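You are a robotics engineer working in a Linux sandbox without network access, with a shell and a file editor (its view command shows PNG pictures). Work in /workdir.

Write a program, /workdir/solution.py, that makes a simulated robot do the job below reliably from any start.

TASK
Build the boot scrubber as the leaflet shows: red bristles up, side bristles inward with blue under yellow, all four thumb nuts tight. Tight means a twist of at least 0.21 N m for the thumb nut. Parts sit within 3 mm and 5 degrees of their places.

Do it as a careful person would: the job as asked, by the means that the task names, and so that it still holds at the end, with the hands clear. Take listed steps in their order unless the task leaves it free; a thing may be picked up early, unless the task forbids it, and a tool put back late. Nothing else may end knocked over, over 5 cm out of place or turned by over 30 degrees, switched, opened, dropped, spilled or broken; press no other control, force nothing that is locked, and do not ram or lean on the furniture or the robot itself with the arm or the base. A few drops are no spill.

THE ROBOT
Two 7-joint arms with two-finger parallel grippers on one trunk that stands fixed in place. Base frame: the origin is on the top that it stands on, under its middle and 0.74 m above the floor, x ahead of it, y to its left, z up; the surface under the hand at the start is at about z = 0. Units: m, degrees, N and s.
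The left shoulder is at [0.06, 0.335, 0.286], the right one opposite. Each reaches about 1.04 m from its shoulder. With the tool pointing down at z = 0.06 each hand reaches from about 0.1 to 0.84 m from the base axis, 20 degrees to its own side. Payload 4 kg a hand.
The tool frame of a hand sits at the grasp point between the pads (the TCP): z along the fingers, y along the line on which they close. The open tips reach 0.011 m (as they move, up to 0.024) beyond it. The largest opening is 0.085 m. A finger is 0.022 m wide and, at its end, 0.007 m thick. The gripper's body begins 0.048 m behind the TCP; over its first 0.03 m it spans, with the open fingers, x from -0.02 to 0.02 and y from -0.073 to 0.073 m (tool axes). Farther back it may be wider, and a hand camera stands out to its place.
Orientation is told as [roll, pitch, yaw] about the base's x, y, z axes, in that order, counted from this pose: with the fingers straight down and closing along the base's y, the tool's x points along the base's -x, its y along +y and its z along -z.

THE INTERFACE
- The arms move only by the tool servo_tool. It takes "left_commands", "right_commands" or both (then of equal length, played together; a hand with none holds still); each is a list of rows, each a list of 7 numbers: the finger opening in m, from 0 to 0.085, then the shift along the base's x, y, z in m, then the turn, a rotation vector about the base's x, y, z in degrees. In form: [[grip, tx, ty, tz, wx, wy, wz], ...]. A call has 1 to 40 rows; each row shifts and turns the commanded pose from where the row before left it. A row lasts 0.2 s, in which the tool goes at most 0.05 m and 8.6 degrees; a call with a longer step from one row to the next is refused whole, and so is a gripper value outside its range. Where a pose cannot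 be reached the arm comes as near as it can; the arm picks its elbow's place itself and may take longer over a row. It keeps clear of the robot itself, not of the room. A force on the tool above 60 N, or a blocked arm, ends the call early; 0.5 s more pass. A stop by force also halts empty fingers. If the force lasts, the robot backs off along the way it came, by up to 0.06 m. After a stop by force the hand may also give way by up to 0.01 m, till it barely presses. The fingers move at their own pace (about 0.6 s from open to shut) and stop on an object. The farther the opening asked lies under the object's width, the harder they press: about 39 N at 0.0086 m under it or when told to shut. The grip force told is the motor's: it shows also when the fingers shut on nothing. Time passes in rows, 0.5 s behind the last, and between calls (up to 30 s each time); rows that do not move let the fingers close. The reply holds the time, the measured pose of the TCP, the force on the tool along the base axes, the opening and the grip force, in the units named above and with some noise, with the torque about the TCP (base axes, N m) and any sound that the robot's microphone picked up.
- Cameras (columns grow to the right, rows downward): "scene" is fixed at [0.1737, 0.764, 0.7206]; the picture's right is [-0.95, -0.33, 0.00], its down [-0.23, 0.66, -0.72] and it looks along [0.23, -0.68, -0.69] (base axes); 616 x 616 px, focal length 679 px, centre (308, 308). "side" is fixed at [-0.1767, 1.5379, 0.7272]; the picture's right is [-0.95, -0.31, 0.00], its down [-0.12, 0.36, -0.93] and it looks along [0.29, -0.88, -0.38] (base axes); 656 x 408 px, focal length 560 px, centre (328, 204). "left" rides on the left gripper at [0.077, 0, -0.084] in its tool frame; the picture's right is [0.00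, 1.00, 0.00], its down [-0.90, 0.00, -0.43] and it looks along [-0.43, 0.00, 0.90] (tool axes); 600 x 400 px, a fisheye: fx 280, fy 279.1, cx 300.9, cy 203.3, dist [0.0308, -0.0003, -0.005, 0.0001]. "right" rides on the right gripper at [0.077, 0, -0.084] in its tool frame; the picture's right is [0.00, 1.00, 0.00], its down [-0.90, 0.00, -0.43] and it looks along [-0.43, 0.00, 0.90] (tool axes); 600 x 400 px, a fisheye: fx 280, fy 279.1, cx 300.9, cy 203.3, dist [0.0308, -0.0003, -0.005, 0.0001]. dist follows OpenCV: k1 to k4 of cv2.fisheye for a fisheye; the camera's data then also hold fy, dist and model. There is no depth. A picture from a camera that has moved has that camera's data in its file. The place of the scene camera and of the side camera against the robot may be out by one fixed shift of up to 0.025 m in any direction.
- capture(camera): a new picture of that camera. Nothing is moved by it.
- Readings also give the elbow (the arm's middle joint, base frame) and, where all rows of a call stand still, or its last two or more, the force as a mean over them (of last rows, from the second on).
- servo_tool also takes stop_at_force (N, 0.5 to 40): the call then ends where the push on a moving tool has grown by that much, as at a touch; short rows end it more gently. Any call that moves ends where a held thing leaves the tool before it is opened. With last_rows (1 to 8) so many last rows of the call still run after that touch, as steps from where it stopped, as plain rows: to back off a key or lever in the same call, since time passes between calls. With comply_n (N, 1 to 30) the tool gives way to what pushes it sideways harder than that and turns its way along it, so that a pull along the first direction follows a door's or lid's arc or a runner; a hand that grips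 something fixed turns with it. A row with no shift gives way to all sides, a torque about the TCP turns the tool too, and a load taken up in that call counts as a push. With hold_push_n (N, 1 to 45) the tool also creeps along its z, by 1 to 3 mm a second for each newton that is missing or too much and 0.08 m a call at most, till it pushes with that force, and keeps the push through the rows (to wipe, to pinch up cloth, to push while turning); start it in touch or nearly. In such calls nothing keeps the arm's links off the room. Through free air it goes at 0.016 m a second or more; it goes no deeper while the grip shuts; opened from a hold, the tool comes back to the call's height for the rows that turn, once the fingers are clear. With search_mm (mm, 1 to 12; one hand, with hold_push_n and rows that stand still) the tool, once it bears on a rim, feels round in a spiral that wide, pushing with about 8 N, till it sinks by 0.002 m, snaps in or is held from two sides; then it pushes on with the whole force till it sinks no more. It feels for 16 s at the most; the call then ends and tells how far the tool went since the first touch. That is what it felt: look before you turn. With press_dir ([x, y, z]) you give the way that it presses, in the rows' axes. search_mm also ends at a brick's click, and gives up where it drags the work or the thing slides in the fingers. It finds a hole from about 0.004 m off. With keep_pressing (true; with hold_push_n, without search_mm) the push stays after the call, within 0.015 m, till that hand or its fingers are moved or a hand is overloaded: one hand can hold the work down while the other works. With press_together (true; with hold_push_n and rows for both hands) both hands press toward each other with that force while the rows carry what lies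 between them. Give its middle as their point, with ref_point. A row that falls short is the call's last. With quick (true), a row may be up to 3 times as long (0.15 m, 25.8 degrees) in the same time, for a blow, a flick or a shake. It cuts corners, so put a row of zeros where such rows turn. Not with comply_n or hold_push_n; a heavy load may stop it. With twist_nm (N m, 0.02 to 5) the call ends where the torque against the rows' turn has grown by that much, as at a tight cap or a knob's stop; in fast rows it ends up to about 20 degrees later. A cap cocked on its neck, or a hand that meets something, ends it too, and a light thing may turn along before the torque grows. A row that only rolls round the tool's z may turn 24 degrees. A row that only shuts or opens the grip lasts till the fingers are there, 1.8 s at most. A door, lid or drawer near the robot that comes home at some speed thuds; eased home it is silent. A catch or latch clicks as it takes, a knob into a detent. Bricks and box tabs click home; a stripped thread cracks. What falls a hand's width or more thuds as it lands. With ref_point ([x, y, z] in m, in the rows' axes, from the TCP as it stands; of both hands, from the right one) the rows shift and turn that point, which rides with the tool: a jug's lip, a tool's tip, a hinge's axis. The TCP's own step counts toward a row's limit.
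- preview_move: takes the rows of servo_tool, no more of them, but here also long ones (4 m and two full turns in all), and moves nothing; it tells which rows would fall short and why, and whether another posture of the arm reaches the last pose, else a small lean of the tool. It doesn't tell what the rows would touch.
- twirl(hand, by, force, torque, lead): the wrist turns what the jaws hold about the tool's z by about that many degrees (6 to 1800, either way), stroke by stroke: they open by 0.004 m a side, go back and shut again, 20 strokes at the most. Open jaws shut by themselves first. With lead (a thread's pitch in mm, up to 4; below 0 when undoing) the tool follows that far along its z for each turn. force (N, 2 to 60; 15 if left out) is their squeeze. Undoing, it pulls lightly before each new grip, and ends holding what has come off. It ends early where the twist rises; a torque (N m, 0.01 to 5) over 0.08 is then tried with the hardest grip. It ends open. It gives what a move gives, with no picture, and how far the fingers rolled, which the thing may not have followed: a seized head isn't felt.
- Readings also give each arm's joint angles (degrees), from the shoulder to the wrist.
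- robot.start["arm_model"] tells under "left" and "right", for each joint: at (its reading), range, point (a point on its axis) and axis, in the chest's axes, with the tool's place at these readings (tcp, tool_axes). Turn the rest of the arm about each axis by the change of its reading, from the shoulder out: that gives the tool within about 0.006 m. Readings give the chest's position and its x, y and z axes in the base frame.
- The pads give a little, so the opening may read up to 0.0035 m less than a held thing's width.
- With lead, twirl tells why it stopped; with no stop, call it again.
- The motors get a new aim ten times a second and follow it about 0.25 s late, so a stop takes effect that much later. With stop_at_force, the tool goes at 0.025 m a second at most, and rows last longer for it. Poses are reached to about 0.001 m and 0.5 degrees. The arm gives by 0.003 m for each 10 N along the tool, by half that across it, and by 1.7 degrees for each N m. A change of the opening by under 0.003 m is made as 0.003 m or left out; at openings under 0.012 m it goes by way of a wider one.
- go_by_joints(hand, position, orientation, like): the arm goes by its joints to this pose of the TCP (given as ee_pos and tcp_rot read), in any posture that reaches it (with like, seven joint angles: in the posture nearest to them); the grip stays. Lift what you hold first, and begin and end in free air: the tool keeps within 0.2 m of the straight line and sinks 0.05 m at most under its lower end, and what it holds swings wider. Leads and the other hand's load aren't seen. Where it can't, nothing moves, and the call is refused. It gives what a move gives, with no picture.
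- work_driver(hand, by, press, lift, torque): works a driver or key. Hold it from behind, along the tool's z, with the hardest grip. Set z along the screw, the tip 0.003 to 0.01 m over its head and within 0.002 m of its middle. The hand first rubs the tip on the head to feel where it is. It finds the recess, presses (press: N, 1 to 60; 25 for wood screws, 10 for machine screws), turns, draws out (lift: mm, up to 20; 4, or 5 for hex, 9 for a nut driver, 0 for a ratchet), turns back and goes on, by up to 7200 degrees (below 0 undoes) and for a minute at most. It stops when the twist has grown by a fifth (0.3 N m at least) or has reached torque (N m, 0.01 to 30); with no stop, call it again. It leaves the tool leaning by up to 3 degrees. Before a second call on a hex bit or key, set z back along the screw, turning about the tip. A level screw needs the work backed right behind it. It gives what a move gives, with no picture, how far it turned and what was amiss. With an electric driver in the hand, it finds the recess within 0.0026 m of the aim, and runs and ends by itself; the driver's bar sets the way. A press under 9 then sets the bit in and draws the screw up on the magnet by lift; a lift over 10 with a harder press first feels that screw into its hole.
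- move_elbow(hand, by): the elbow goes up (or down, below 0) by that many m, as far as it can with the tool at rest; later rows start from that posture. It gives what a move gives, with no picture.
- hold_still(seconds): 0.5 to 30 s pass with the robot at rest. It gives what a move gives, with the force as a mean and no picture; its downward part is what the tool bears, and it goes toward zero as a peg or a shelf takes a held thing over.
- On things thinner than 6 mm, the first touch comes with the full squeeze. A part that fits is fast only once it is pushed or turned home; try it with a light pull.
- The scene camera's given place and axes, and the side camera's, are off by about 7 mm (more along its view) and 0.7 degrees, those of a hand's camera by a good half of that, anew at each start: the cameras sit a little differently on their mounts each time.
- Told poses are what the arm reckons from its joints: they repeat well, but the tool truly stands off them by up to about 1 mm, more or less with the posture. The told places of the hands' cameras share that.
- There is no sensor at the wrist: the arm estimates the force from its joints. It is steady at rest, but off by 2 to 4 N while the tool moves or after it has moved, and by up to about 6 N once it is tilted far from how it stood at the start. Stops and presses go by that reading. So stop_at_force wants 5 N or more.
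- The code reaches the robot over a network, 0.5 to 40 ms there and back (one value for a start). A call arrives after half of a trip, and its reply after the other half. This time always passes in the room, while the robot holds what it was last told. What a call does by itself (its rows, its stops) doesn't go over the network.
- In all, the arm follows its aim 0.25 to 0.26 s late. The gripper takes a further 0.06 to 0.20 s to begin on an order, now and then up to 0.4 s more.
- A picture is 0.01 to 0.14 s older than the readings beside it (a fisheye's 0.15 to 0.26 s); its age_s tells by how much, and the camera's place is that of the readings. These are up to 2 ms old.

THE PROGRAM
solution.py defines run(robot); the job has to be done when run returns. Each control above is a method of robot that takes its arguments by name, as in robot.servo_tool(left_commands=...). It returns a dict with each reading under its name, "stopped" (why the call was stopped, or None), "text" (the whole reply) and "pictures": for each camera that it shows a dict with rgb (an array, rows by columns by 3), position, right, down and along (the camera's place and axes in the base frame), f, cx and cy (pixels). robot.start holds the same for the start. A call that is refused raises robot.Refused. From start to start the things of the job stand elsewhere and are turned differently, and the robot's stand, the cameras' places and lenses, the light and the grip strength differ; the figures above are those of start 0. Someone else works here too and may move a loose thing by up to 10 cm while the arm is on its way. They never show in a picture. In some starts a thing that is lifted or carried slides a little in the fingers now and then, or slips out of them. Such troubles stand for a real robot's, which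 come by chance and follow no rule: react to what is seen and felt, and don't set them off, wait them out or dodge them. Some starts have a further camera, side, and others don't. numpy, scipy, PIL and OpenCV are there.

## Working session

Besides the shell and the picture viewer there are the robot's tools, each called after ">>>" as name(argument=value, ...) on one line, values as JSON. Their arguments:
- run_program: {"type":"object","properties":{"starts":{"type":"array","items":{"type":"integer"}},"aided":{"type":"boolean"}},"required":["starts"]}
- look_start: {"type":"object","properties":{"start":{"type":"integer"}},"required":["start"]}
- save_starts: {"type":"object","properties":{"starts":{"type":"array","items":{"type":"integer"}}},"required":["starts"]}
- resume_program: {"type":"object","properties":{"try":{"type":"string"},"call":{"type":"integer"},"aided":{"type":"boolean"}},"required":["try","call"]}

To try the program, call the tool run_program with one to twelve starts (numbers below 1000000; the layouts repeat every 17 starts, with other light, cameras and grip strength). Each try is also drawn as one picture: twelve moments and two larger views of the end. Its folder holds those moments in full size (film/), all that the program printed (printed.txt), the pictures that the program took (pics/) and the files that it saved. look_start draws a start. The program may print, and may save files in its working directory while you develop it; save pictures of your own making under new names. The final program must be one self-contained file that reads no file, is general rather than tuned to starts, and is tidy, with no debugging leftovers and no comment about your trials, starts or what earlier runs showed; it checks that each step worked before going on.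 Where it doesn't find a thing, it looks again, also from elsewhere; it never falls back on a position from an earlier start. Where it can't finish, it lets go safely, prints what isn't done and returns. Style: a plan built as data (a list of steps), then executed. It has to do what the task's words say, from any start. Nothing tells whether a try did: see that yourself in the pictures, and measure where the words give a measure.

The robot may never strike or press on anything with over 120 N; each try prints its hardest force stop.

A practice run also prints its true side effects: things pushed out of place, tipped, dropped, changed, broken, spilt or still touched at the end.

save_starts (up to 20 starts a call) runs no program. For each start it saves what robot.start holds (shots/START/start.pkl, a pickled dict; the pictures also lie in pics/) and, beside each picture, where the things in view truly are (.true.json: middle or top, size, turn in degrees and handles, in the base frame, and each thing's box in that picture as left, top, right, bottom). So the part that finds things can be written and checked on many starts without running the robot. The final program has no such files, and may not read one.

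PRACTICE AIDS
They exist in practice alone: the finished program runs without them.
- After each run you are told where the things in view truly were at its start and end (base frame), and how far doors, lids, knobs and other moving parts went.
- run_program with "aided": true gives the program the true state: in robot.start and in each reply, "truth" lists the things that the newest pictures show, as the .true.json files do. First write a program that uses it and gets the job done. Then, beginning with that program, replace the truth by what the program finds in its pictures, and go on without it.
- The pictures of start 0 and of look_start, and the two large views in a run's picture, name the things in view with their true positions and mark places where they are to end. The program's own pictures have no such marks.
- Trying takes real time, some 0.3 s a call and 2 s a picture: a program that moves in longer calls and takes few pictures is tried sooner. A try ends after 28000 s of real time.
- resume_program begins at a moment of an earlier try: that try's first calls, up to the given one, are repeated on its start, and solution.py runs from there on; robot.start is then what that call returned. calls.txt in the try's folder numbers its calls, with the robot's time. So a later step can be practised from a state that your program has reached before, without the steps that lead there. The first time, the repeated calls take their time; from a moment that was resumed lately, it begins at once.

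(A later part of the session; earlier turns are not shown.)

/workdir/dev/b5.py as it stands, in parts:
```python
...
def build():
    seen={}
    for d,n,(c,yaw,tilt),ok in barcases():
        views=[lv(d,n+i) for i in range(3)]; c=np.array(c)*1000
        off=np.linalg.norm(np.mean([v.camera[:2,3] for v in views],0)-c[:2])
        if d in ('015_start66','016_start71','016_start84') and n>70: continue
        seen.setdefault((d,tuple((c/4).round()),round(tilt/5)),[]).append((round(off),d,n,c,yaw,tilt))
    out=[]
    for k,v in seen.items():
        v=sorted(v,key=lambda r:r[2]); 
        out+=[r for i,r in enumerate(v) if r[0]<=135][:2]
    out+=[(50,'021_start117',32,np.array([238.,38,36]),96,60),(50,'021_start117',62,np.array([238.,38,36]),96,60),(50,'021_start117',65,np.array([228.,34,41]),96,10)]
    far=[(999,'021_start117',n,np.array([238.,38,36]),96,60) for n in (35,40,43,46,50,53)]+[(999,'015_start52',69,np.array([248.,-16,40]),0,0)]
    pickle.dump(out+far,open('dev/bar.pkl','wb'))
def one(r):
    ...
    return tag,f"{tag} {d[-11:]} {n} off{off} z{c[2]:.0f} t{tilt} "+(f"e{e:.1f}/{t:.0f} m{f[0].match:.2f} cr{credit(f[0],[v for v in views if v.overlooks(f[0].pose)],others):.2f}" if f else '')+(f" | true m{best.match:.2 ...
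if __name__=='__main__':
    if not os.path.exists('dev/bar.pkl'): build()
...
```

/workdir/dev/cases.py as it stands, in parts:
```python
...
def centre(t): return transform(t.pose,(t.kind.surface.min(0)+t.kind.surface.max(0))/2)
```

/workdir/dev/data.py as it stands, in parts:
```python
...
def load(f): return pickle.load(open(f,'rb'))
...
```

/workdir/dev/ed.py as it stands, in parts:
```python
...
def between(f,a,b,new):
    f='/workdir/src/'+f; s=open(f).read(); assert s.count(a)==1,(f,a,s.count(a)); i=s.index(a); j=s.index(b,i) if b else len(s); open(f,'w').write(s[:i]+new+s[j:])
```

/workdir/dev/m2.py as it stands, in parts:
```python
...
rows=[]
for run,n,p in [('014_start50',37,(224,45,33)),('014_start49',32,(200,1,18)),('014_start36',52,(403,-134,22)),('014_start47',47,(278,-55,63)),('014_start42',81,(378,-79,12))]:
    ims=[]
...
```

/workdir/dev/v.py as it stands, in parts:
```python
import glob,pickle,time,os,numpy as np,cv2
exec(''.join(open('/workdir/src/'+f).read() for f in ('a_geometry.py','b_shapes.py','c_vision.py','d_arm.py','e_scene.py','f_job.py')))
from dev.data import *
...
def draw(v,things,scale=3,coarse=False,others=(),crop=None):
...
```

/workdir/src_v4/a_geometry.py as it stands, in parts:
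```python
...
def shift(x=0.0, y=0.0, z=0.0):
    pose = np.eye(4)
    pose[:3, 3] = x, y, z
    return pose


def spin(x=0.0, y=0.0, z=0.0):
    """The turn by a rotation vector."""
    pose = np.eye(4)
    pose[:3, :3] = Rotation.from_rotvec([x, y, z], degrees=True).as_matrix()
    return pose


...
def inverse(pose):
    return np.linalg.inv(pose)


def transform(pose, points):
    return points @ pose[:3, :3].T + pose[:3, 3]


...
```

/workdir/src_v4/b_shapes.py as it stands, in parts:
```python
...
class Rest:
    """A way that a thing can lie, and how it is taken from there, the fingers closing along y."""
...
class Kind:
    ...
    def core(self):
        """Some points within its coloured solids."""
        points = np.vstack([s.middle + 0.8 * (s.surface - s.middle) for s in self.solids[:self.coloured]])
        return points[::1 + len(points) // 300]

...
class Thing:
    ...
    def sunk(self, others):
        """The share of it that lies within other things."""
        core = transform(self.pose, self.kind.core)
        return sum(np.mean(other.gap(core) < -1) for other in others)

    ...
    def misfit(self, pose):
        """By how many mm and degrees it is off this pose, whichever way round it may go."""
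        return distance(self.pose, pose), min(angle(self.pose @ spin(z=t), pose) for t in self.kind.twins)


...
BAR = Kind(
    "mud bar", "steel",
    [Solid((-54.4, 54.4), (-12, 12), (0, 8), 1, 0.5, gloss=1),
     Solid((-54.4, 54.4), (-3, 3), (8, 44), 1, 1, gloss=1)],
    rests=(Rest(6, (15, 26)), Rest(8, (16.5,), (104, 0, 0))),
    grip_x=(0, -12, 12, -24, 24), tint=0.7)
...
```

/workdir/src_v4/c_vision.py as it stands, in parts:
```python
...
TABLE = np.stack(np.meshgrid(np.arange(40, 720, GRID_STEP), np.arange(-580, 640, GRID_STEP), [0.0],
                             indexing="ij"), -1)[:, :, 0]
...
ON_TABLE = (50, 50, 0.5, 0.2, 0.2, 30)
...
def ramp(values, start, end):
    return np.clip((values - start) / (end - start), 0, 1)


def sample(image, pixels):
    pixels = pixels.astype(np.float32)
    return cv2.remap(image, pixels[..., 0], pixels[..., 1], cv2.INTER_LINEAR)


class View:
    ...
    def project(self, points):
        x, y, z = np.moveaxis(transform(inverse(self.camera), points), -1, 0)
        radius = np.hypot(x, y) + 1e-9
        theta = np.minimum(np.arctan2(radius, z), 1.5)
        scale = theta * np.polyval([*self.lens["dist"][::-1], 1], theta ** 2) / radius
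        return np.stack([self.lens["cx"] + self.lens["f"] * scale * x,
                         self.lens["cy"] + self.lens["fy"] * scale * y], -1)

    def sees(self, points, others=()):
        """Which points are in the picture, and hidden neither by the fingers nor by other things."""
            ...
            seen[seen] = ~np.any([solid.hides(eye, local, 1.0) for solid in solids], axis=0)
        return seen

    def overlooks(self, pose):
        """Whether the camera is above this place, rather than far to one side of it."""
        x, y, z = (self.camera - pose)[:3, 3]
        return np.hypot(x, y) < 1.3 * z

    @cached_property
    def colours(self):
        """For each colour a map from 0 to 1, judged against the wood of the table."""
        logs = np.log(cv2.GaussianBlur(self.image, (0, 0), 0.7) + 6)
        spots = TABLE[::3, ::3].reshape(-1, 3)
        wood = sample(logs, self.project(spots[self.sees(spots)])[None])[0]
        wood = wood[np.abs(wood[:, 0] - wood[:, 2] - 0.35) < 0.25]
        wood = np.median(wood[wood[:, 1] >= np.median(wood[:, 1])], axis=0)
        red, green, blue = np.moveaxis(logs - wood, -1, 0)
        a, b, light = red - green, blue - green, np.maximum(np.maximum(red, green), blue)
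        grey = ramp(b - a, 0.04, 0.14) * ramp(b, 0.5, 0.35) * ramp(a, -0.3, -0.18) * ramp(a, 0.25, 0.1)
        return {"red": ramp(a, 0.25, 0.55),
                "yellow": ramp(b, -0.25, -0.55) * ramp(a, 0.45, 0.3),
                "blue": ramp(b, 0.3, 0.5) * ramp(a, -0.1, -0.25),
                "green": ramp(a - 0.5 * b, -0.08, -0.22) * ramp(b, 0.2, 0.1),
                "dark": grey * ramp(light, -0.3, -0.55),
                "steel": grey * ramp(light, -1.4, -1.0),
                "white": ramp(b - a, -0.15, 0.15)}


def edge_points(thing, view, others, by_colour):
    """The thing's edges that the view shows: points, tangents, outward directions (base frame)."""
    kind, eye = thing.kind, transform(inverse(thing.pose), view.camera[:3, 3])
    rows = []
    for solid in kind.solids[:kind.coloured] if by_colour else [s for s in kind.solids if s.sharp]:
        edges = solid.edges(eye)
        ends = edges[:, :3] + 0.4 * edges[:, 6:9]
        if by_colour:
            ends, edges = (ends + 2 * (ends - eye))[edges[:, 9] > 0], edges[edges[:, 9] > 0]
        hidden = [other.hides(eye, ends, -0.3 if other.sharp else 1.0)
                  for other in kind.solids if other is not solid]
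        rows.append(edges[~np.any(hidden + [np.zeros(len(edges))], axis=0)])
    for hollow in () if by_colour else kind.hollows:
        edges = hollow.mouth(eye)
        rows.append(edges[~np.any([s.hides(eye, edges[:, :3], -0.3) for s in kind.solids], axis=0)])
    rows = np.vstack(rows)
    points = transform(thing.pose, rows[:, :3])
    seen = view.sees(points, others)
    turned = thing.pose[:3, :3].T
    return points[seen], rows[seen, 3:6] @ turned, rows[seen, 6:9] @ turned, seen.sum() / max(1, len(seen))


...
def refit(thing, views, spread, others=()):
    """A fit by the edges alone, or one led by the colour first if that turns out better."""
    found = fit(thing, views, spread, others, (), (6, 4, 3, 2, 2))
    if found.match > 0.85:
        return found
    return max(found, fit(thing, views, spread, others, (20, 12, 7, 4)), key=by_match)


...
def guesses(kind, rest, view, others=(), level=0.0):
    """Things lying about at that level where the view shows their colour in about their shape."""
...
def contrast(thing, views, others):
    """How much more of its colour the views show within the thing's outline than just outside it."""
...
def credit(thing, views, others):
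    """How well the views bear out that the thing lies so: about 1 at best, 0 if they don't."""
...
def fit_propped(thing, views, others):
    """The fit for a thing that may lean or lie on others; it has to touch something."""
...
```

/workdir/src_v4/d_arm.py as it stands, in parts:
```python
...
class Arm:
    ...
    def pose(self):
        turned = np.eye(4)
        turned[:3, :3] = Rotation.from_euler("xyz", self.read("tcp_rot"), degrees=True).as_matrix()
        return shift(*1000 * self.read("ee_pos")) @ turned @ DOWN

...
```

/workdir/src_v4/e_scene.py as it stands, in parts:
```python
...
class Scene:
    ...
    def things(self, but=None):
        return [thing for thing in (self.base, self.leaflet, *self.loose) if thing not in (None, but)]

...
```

View /workdir/dev/a.png

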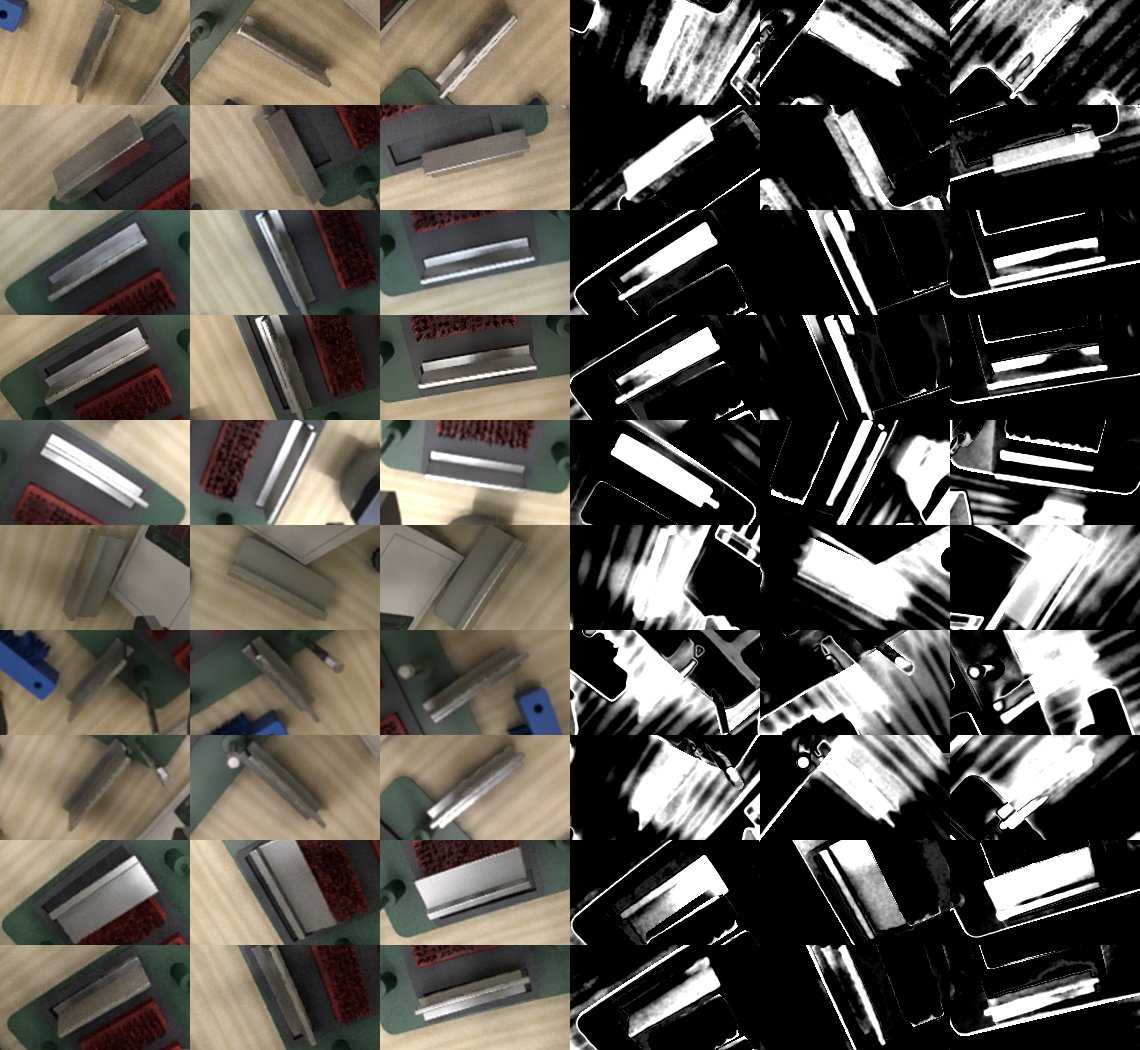

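```bash
cd /workdir && python3 - <<'EOF'
from dev.ed import *
between('c_vision.py','''    @cached_property
    def colours(self):''','''def edge_points(''','''    @cached_property
    def tones(self):
        """The logarithms of the picture's colours, against those of the table's wood."""
        logs = np.log(cv2.GaussianBlur(self.image, (0, 0), 0.7) + 6)
        spots = TABLE[::3, ::3].reshape(-1, 3)
        wood = sample(logs, self.project(spots[self.sees(spots)])[None])[0]
        wood = wood[np.abs(wood[:, 0] - wood[:, 2] - 0.35) < 0.25]
        return logs - np.median(wood[wood[:, 1] >= np.median(wood[:, 1])], axis=0)

    @cached_property
    def colours(self):
        """For each colour a map from 0 to 1."""
        red, green, blue = np.moveaxis(self.tones, -1, 0)
        a, b, light = red - green, blue - green, self.tones.max(2)
        plain = ramp(b, 0.5, 0.35) * ramp(b, -0.2, -0.08) * ramp(a, -0.3, -0.18) * ramp(a, 0.25, 0.1)
        grey = plain * ramp(b - a, 0.04, 0.14)
        return {"red": ramp(a, 0.25, 0.55),
                "yellow": ramp(b, -0.25, -0.55) * ramp(a, 0.45, 0.3),
                "blue": ramp(b, 0.3, 0.5) * ramp(a, -0.1, -0.25),
                "green": ramp(a - 0.5 * b, -0.08, -0.22) * ramp(b, 0.2, 0.1),
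                "dark": grey * ramp(light, -0.3, -0.55),
                "steel": grey * ramp(light, -1.4, -1.0),
                "plain": plain * ramp(light, -1.5, -1.2),
                "white": ramp(b - a, -0.15, 0.15)}

    def single_out_steel(self, things):
        """Steel mirrors what is round it, so it is told by standing out from the things or the table behind it."""
        behind, shades = np.zeros(self.image.shape[:2], np.uint8), np.exp(self.tones / 2)
        solids = [transform(thing.pose, solid.surface) for thing in things for solid in thing.kind.solids]
        for number, points in enumerate(sorted(solids, key=lambda points: points[:, 2].max()), 1):
            cv2.fillConvexPoly(behind, cv2.convexHull(np.round(self.project(points)).astype(np.int32)), number)
        dimmer = cv2.morphologyEx(np.where(behind, 0, self.tones[..., 1]), cv2.MORPH_BLACKHAT, np.ones((45, 45)))
        odd = np.maximum(self.colours["steel"], ramp(dimmer, 0.3, 0.55))
        for number in np.unique(behind)[1:]:
            off = shades[behind == number] - np.median(shades[behind == number], axis=0)
            odd[behind == number] = ramp(np.abs(off).max(1) + np.ptp(off, axis=1), 0.1, 0.22)
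        self.colours["steel"] = odd * self.colours["plain"]


''')
EOF
cat > dev/nov.py <<'EOF'
from dev.show import *
if __name__=='__main__':
    R={(r[1],r[2]):r for r in pickle.load(open('dev/bar.pkl','rb'))}
    keys=[('014_start36',52),('014_start49',32),('014_start47',50),('016_start71',64),('015_start66',42),('016_start70',37),('016_start72',32),('016_start73',57),('016_start75',42),('016_start81',51)]
    rows=[]
    for k in keys:
        r=R[k]; ims=[]; ms=[]
        for i in range(3):
            v=lv(k[0],k[1]+i); u=v.project(r[3][None])[0]; w,h=190,105
            x0=int(np.clip(u[0]-w/2,0,600-w)); y0=int(np.clip(u[1]-h/2,0,400-h))
            v.single_out_steel([t for t in v.scene.things() if t.kind is not BAR]); m=v.colours['steel']
            ims.append(v.lens['rgb'][y0:y0+h,x0:x0+w]); ms.append(np.repeat((255*m[y0:y0+h,x0:x0+w]).astype(np.uint8)[...,None],3,2))
        rows.append(np.hstack(ims+ms))
    cv2.imwrite('dev/a.png',np.vstack(rows)[:,:,::-1])
EOF
python3 -W ignore -m dev.nov
```

```text
(no output)
```

View /workdir/dev/a.png

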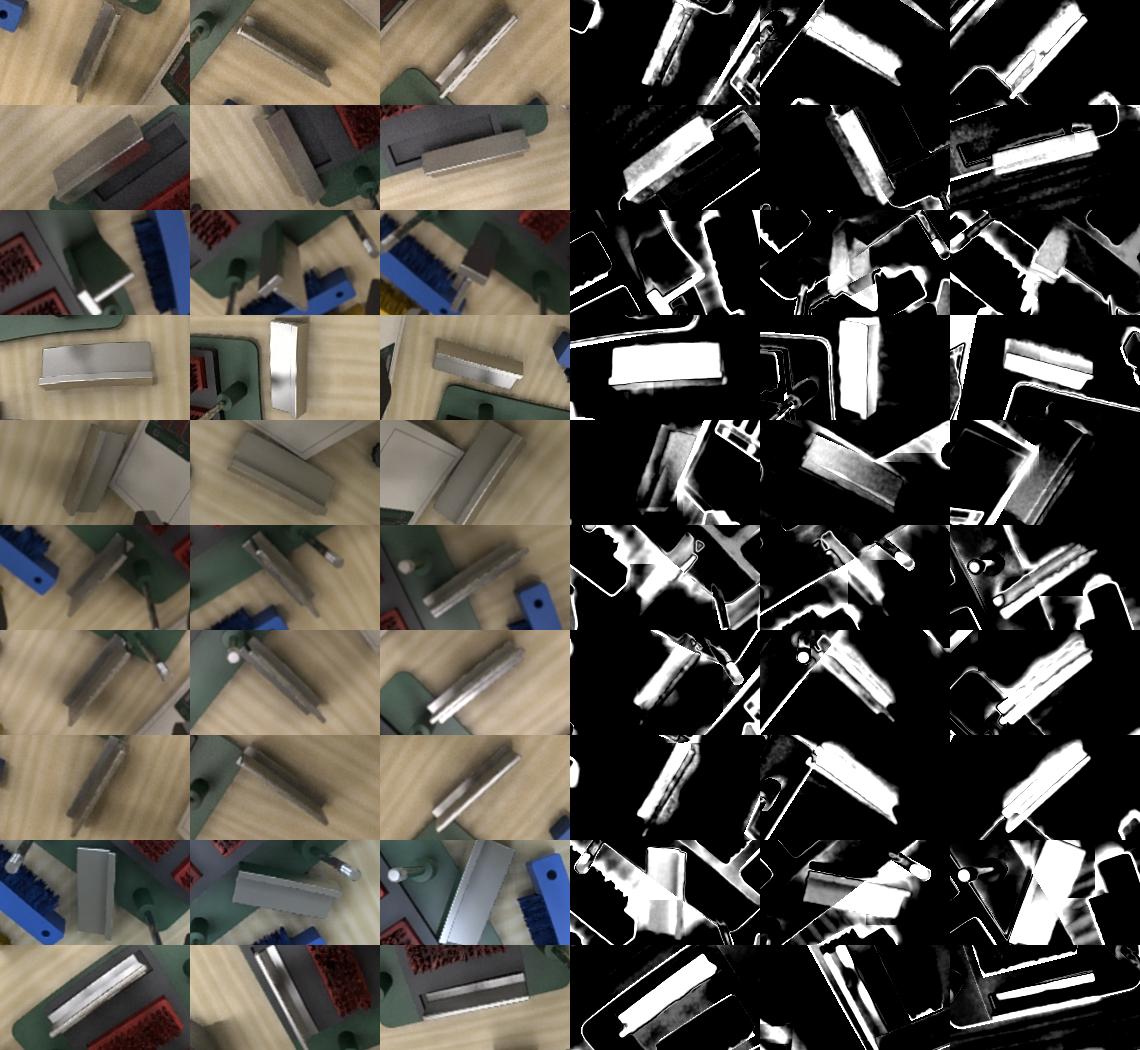

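```bash
cd /workdir && python3 - <<'EOF'
from dev.ed import *
sub('c_vision.py','''        dimmer = cv2.morphologyEx(np.where(behind, 0, self.tones[..., 1]), cv2.MORPH_BLACKHAT, np.ones((45, 45)))
        odd = np.maximum(self.colours["steel"], ramp(dimmer, 0.3, 0.55))
''','''        light, window = np.minimum(self.tones[..., 1], 0), np.ones((55, 55))
        wood = cv2.erode(np.where(behind, 0, cv2.dilate(np.where(behind, -9, light), window)), window)
        odd = np.maximum(self.colours["steel"], ramp(wood - light, 0.28, 0.5))
''')
sub('b_shapes.py','''Rest(8, (16.5,), (104, 0, 0))),''','''Rest(8, (16.5,), (104, 0, 0)),
           Rest(24, (80,), (0, 90, 0), [(0, -60, 0)], (15, 30, 45))),''')
EOF
cat > dev/b6.py <<'EOF'
from dev.b3 import *
import pickle, multiprocessing as mp
def load_case(r):
    off,d,n,c,yaw,tilt=r
    views=[lv(d,n+i) for i in range(3)]; others=[o for o in views[0].scene.things() if o.kind is not BAR]
    for v in views: v.single_out_steel(others)
    return views,others
def one(r):
    cv2.setNumThreads(1)
    views,others=load_case(r); kind=BAR; out=[]
    for level in (0,10,45,80,115):
        for k,rest in enumerate(kind.rests):
            tried=[]
            for guess in (g for view in views for g in guesses(kind,rest,view,others,level)):
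                near=[v for v in views if v.overlooks(guess.pose)]
                if len(near)>=2 and all(max(guess.misfit(p))>8 for p in tried):
                    t=fit_propped(guess,near,others) if level else refit(guess,near,ON_TABLE,others)
                    cr=credit(t,near,others); tried+=[guess.pose,t.pose] if cr else [guess.pose]
                    out.append(dict(level=level,rest=k,guess=guess.pose,pose=t.pose,match=t.match,support=t.support,con=contrast(t,near,others),cr=cr,sunk=t.sunk(others)))
    return out
if __name__=='__main__':
    R=pickle.load(open('dev/bar.pkl','rb'))
    with mp.Pool(2) as p: out=p.map(one,R,1)
    pickle.dump(out,open('dev/bar_first.pkl','wb'))
EOF
python3 -W ignore -m dev.nov; (OMP_NUM_THREADS=1 OPENBLAS_NUM_THREADS=1 python3 -W ignore -m dev.b6 > /tmp/b6.log 2>&1 &) 
```

```text
(no output)
```

View /workdir/dev/a.png

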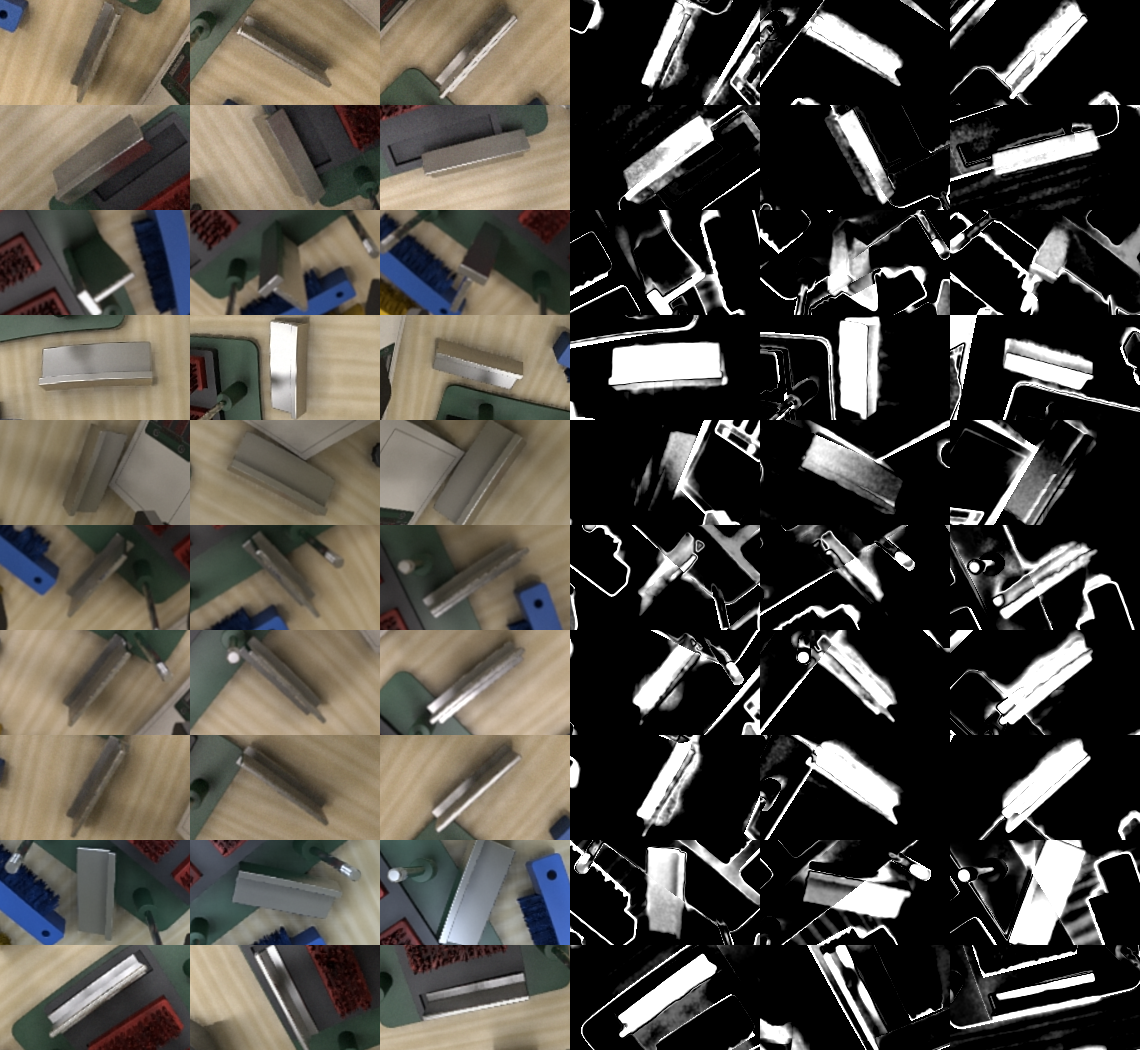

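```bash
cd /workdir && while pgrep -f dev.b6 >/dev/null && [ $SECONDS -lt 570 ]; do sleep 5; done; cat /tmp/b6.log; ls -la dev/bar_first.pkl
```

```text
ls: cannot access 'dev/bar_first.pkl': No such file or directory
```

```bash
cd /workdir && cat > dev/b7.py <<'EOF'
from dev.b6 import *
R=pickle.load(open('dev/bar.pkl','rb')); F=pickle.load(open('dev/bar_first.pkl','rb'))
def judge(r,pose):
    off,d,n,c,yaw,tilt=r
    e=np.linalg.norm(centre(Thing(BAR,pose))-c); t=abs(np.degrees(np.arccos(np.clip(pose[2,2],-1,1)))-tilt)
    return e,t,(e<(4 if d[:3]!='021' else 13) and t<(8 if d[:3]!='021' else 30))
if __name__=='__main__':
    from collections import Counter; C=Counter()
    for r,f in zip(R,F):
        best=max(f,key=lambda x:x['cr']) if f else None
        tag='NONE' if not best or not best['cr'] else 'GOOD' if judge(r,best['pose'])[2] else 'BAD '
        C[tag]+=1
        soft=sorted(f,key=lambda x:-(0.7*x['match']+0.3*min(1,x['con']/.7)))
        rank=next((i for i,x in enumerate(soft) if judge(r,x['pose'])[0]<25),None)
        if tag!='GOOD' or best['cr']<.72: print(tag,r[1][-7:],r[2],f'z{r[3][2]:.0f} t{r[5]} n{len(f)}','rank',rank,*[f"[L{x['level']}r{x['rest']} m{x['match']:.2f} c{x['con']:.2f} s{x['support']} cr{x['cr']:.2f} e%.0f/%.0f]"%judge(r,x['pose'])[:2] for x in soft[:2]])
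    print(C)
EOF
while [ ! -f dev/bar_first.pkl ] && [ $SECONDS -lt 560 ]; do sleep 5; done; cat /tmp/b6.log; python3 -W ignore -m dev.b7
```

```text
Traceback (most recent call last):
  File "/workdir/dev/b7.py", line 2, in <module>
    R=pickle.load(open('dev/bar.pkl','rb')); F=pickle.load(open('dev/bar_first.pkl','rb'))
                                                           ~~~~^^^^^^^^^^^^^^^^^^^^^^^^^^
FileNotFoundError: [Errno 2] No such file or directory: 'dev/bar_first.pkl'
```

```bash
cd /workdir && ps aux | grep dev.b6 | head -4; while [ ! -f dev/bar_first.pkl ] && [ $SECONDS -lt 560 ]; do sleep 5; done; cat /tmp/b6.log; python3 -W ignore -m dev.b7
```

```text
agent     7586  0.0  0.0   4320  2656 ?        S    07:42   0:00 grep dev.b6Traceback (most recent call last):
  File "<frozen runpy>", line 203, in _run_module_as_main
  File "<frozen runpy>", line 88, in _run_code
  File "/workdir/dev/b7.py", line 2, in <module>
    R=pickle.load(open('dev/bar.pkl','rb')); F=pickle.load(open('dev/bar_first.pkl','rb'))
                                                           ~~~~^^^^^^^^^^^^^^^^^^^^^^^^^^
FileNotFoundError: [Errno 2] No such file or directory: 'dev/bar_first.pkl'
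```

```bash
cd /workdir && while [ ! -f dev/bar_first.pkl ] && pgrep -f "m dev.b6" >/dev/null; do sleep 5; done; cat /tmp/b6.log; python3 -W ignore -m dev.b7
```

```text
Still running in the background as job /tmp/bash_jobs.1000/8e0035c0a5fa (pid 7605).
```

```bash
cat /tmp/bash_jobs.1000/8e0035c0a5fa/stdout /tmp/bash_jobs.1000/8e0035c0a5fa/stderr
```

```text
BAD  start42 81 z12 t92 n174 rank 0 [L0r1 m0.59 c0.69 s1 cr0.00 e4/12] [L45r1 m0.67 c0.50 s3 cr0.68 e10/8]
NONE start47 47 z63 t90 n260 rank 134 [L10r2 m0.65 c0.29 s1 cr0.00 e224/8] [L0r1 m0.48 c0.40 s0 cr0.00 e205/14]
NONE start47 50 z63 t90 n237 rank 9 [L0r2 m1.00 c0.79 s0 cr0.00 e280/0] [L10r2 m0.75 c0.85 s0 cr0.00 e280/1]
BAD  start49 35 z18 t137 n239 rank 0 [L0r1 m0.74 c0.35 s3 cr0.00 e11/33] [L45r0 m0.55 c0.60 s3 cr0.64 e31/119]
GOOD start50 37 z33 t0 n247 rank 1 [L0r1 m0.83 c0.21 s2 cr0.00 e25/104] [L10r0 m0.68 c0.42 s3 cr0.66 e3/2]
NONE start50 40 z33 t0 n183 rank 5 [L10r1 m0.79 c0.67 s1 cr0.00 e383/117] [L0r0 m0.66 c0.61 s1 cr0.00 e454/0]
GOOD start51 32 z42 t0 n238 rank 0 [L10r0 m0.68 c0.54 s2 cr0.70 e1/1] [L45r0 m0.67 c0.53 s2 cr0.70 e1/1]
GOOD start51 35 z42 t0 n236 rank 2 [L0r1 m0.83 c0.31 s1 cr0.00 e34/104] [L10r2 m0.69 c0.51 s0 cr0.00 e386/85]
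GOOD start52 57 z42 t0 n200 rank 2 [L10r1 m0.79 c0.71 s1 cr0.00 e399/118] [L0r1 m0.58 c0.68 s1 cr0.00 e393/104]
GOOD start53 37 z22 t0 n187 rank 0 [L0r0 m0.65 c0.61 s3 cr0.72 e1/0] [L10r0 m0.63 c0.62 s3 cr0.71 e2/1]
GOOD start55 80 z8 t104 n258 rank 0 [L0r1 m0.59 c0.54 s3 cr0.65 e2/0] [L0r1 m0.57 c0.46 s3 cr0.00 e6/0]
GOOD start59 32 z33 t0 n336 rank 1 [L0r1 m1.00 c0.00 s0 cr0.00 e395/104] [L10r0 m0.77 c0.35 s3 cr0.69 e4/2]
NONE start59 50 z33 t0 n246 rank 0 [L0r0 m0.72 c0.36 s3 cr0.00 e12/0] [L0r0 m0.71 c0.37 s2 cr0.00 e13/0]
NONE start66 42 z8 t104 n132 rank 0 [L0r1 m0.58 c0.22 s2 cr0.00 e7/0] [L0r2 m0.60 c0.19 s1 cr0.00 e286/14]
GOOD start69 52 z33 t0 n237 rank 0 [L10r0 m0.65 c0.46 s3 cr0.65 e2/1] [L0r1 m0.80 c0.17 s2 cr0.00 e25/104]
NONE start69 55 z33 t0 n223 rank 8 [L10r1 m0.88 c0.81 s1 cr0.00 e392/118] [L10r1 m0.68 c0.59 s2 cr0.00 e387/110]
BAD  start71 42 z26 t71 n185 rank 0 [L45r1 m0.65 c0.57 s3 cr0.70 e7/12] [L10r1 m0.64 c0.56 s3 cr0.69 e8/12]
GOOD start71 47 z8 t104 n159 rank 0 [L0r1 m0.56 c0.78 s3 cr0.70 e3/0] [L45r1 m0.56 c0.85 s3 cr0.69 e8/15]
BAD  start75 47 z12 t92 n152 rank 0 [L0r1 m0.67 c0.48 s3 cr0.68 e4/12] [L0r1 m0.62 c0.56 s3 cr0.67 e8/12]
GOOD start81 51 z38 t5 n256 rank 3 [L10r2 m0.80 c0.56 s1 cr0.00 e325/76] [L0r1 m0.58 c0.73 s1 cr0.00 e376/99]
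BAD  tart117 32 z36 t60 n241 rank 0 [L10r1 m0.74 c0.62 s3 cr0.79 e13/15] [L45r1 m0.74 c0.62 s3 cr0.78 e13/15]
BAD  tart117 35 z36 t60 n254 rank 0 [L10r1 m0.78 c0.61 s3 cr0.81 e13/14] [L10r1 m0.78 c0.61 s3 cr0.81 e13/14]
NONE tart117 40 z36 t60 n118 rank 5 [L10r2 m0.72 c0.65 s1 cr0.00 e346/35] [L10r0 m0.73 c0.56 s1 cr0.00 e342/51]
NONE tart117 43 z36 t60 n146 rank 0 [L10r0 m0.63 c0.46 s1 cr0.00 e19/20] [L10r2 m0.61 c0.38 s0 cr0.00 e68/29]
BAD  tart117 46 z36 t60 n298 rank 1 [L0r1 m0.64 c0.61 s2 cr0.00 e333/44] [L45r1 m0.55 c0.88 s1 cr0.00 e19/34]
NONE tart117 50 z36 t60 n124 rank 4 [L10r2 m0.82 c0.62 s0 cr0.00 e352/33] [L0r2 m0.65 c0.71 s0 cr0.00 e353/30]
NONE tart117 53 z36 t60 n149 rank None [L10r1 m0.53 c0.28 s1 cr0.00 e444/14] [L45r1 m0.55 c0.24 s1 cr0.00 e62/40]
BAD  start52 69 z40 t0 n264 rank 25 [L0r1 m0.55 c0.70 s1 cr0.00 e208/104] [L0r1 m0.69 c0.39 s2 cr0.65 e466/104]
Counter({'GOOD': 45, 'NONE': 10, 'BAD ': 8})
```

```bash
cd /workdir && cat > dev/b8.py <<'EOF'
from dev.b7 import *
NUDGES=[n for s in (-1,1) for n in (shift(x=7*s),shift(y=6*s),shift(z=6*s),spin(x=18*s))]
def merit(t,views,others):
    near=[v for v in views if v.overlooks(t.pose)]
    if t.shown<2: return 0
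    return 0.7*t.match+0.3*min(1,contrast(t,near,others)/t.kind.tint)-2*max(0,t.sunk(others)-0.05)
def polish(t,views,others):
    near=[v for v in views if v.overlooks(t.pose)]; mid=shift(*t.kind.core.mean(0)); m=merit(t,views,others)
    for _ in range(3):
        c=[fit_propped(Thing(t.kind,t.pose@mid@n@inverse(mid)),near,others) for n in NUDGES]
        b=max(c,key=lambda x:merit(x,views,others)); mb=merit(b,views,others)
        if mb<m+0.01: break
        t,m=b,mb
    return t
def two(i):
    cv2.setNumThreads(1)
    r,f=R[i],F[i]; views,others=load_case(r); t0=time.process_time()
    old=max(f,key=lambda x:x['cr'])
    C=[]
    for x in sorted(f,key=lambda x:-(0.7*x['match']+0.3*min(1,x['con']/.7)))[:40]:
        t=Thing(BAR,x['pose'],x['match'],0,x['support']); near=[v for v in views if v.overlooks(t.pose)]
        t.shown=sum(edge_points(t,v,others,False)[3]>.35 for v in near)
        C.append((merit(t,views,others),t))
    C.sort(key=lambda c:-c[0]); T=[]
    for m,t in C:
        if len(T)<4 and m>0.45 and all(max(t.misfit(o.pose))>8 for o in T): T.append(t)
    T=[polish(t,views,others) for t in T]
    res=[(credit(t,[v for v in views if v.overlooks(t.pose)],others),t.pose,t.match) for t in T]+[(old['cr'],old['pose'],old['match'])]
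    cr,pose,m=max(res,key=lambda x:x[0]); e,t,good=judge(r,pose)
    tag='NONE' if not cr else 'GOOD' if good else 'BAD '
    return tag,cr,f"{tag} {r[1][-7:]} {r[2]} z{r[3][2]:.0f} t{r[5]} cr{cr:.2f} m{m:.2f} e{e:.0f}/{t:.0f} was cr{old['cr']:.2f} e%.0f/%.0f {time.process_time()-t0:.0f}s"%judge(r,old['pose'])[:2]
if __name__=='__main__':
    with mp.Pool(2) as p: out=p.map(two,range(len(R)),1)
    from collections import Counter; print(Counter(t for t,_,_ in out))
    for t,cr,l in out:
        if t!='GOOD' or cr<.74: print(l)
EOF
time OMP_NUM_THREADS=1 OPENBLAS_NUM_THREADS=1 python3 -W ignore -m dev.b8
```

```text
Counter({'GOOD': 49, 'BAD ': 7, 'NONE': 7})
BAD  start42 81 z12 t92 cr0.69 m0.68 e5/3 was cr0.68 e10/8 13s
NONE start47 47 z63 t90 cr0.00 m0.44 e204/33 was cr0.00 e184/90 7s
NONE start47 50 z63 t90 cr0.00 m0.30 e209/90 was cr0.00 e209/90 1s
BAD  start49 35 z18 t137 cr0.64 m0.55 e31/119 was cr0.64 e31/119 10s
GOOD start50 37 z33 t0 cr0.67 m0.70 e3/2 was cr0.66 e3/2 11s
NONE start50 40 z33 t0 cr0.00 m0.61 e13/0 was cr0.00 e301/0 10s
GOOD start51 32 z42 t0 cr0.72 m0.70 e1/1 was cr0.70 e1/1 13s
GOOD start51 35 z42 t0 cr0.67 m0.75 e2/2 was cr0.67 e2/2 4s
GOOD start52 54 z42 t0 cr0.73 m0.70 e2/0 was cr0.73 e2/0 7s
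GOOD start52 57 z42 t0 cr0.69 m0.74 e2/1 was cr0.69 e2/1 6s
GOOD start53 37 z22 t0 cr0.74 m0.67 e1/1 was cr0.72 e1/0 15s
GOOD start55 80 z8 t104 cr0.69 m0.66 e3/1 was cr0.65 e2/0 10s
GOOD start59 32 z33 t0 cr0.69 m0.77 e4/2 was cr0.69 e4/2 10s
GOOD start59 50 z33 t0 cr0.64 m0.68 e1/3 was cr0.00 e368/0 8s
GOOD start66 42 z8 t104 cr0.67 m0.80 e1/1 was cr0.00 e80/104 4s
GOOD start69 52 z33 t0 cr0.68 m0.68 e3/2 was cr0.65 e2/1 7s
GOOD start69 55 z33 t0 cr0.67 m0.75 e3/1 was cr0.00 e381/0 14s
BAD  start71 42 z26 t71 cr0.70 m0.65 e7/12 was cr0.70 e7/12 14s
GOOD start73 69 z26 t4 cr0.74 m0.67 e1/0 was cr0.73 e4/4 12s
GOOD start75 42 z16 t104 cr0.73 m0.75 e1/0 was cr0.73 e1/0 11s
GOOD start75 47 z12 t92 cr0.72 m0.75 e2/0 was cr0.68 e4/12 15s
GOOD start81 51 z38 t5 cr0.63 m0.64 e1/1 was cr0.63 e1/1 7s
GOOD start83 42 z22 t0 cr0.74 m0.63 e1/0 was cr0.74 e1/0 13s
BAD  tart117 32 z36 t60 cr0.79 m0.74 e13/15 was cr0.79 e13/15 10s
BAD  tart117 35 z36 t60 cr0.81 m0.78 e13/14 was cr0.81 e13/14 7s
NONE tart117 40 z36 t60 cr0.00 m0.44 e195/60 was cr0.00 e195/60 0s
NONE tart117 43 z36 t60 cr0.00 m0.55 e444/14 was cr0.00 e395/60 9s
BAD  tart117 46 z36 t60 cr0.70 m0.65 e10/31 was cr0.68 e10/38 8s
NONE tart117 50 z36 t60 cr0.00 m0.57 e61/50 was cr0.00 e199/60 2s
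NONE tart117 53 z36 t60 cr0.00 m0.53 e444/14 was cr0.00 e414/60 3s
BAD  start52 69 z40 t0 cr0.65 m0.69 e466/104 was cr0.65 e466/104 5s
real	4m58.783s
user	9m46.740s
sys	0m1.167s
```

```bash
cd /workdir && cat > dev/t11.py <<'EOF'
from dev.b7 import *
rows=[]
for key in [('015_start52',69),('014_start49',35),('016_start71',42)]:
    i=[k for k,r in enumerate(R) if (r[1],r[2])==key][0]; views,others=load_case(R[i]); b=max(F[i],key=lambda x:x['cr']); t=Thing(BAR,b['pose'])
    ims=[];ms=[]
    for v in views:
        u=v.project(centre(t)[None])[0]; w,h=190,130
        x0=int(np.clip(u[0]-w/2,0,600-w)); y0=int(np.clip(u[1]-h/2,0,400-h))
        ims.append(draw(v,[t],2,others=others)[2*y0:2*(y0+h),2*x0:2*(x0+w)]); ms.append(cv2.resize(np.repeat((255*v.colours['steel'][y0:y0+h,x0:x0+w]).astype(np.uint8)[...,None],3,2),None,fx=2,fy=2))
    rows+=[np.hstack(ims)]+([np.hstack(ms)] if key[1]==69 else [])
cv2.imwrite('dev/a.png',np.vstack(rows)[:,:,::-1])
EOF
python3 -W ignore -m dev.t11
```

```text
(no output)
```

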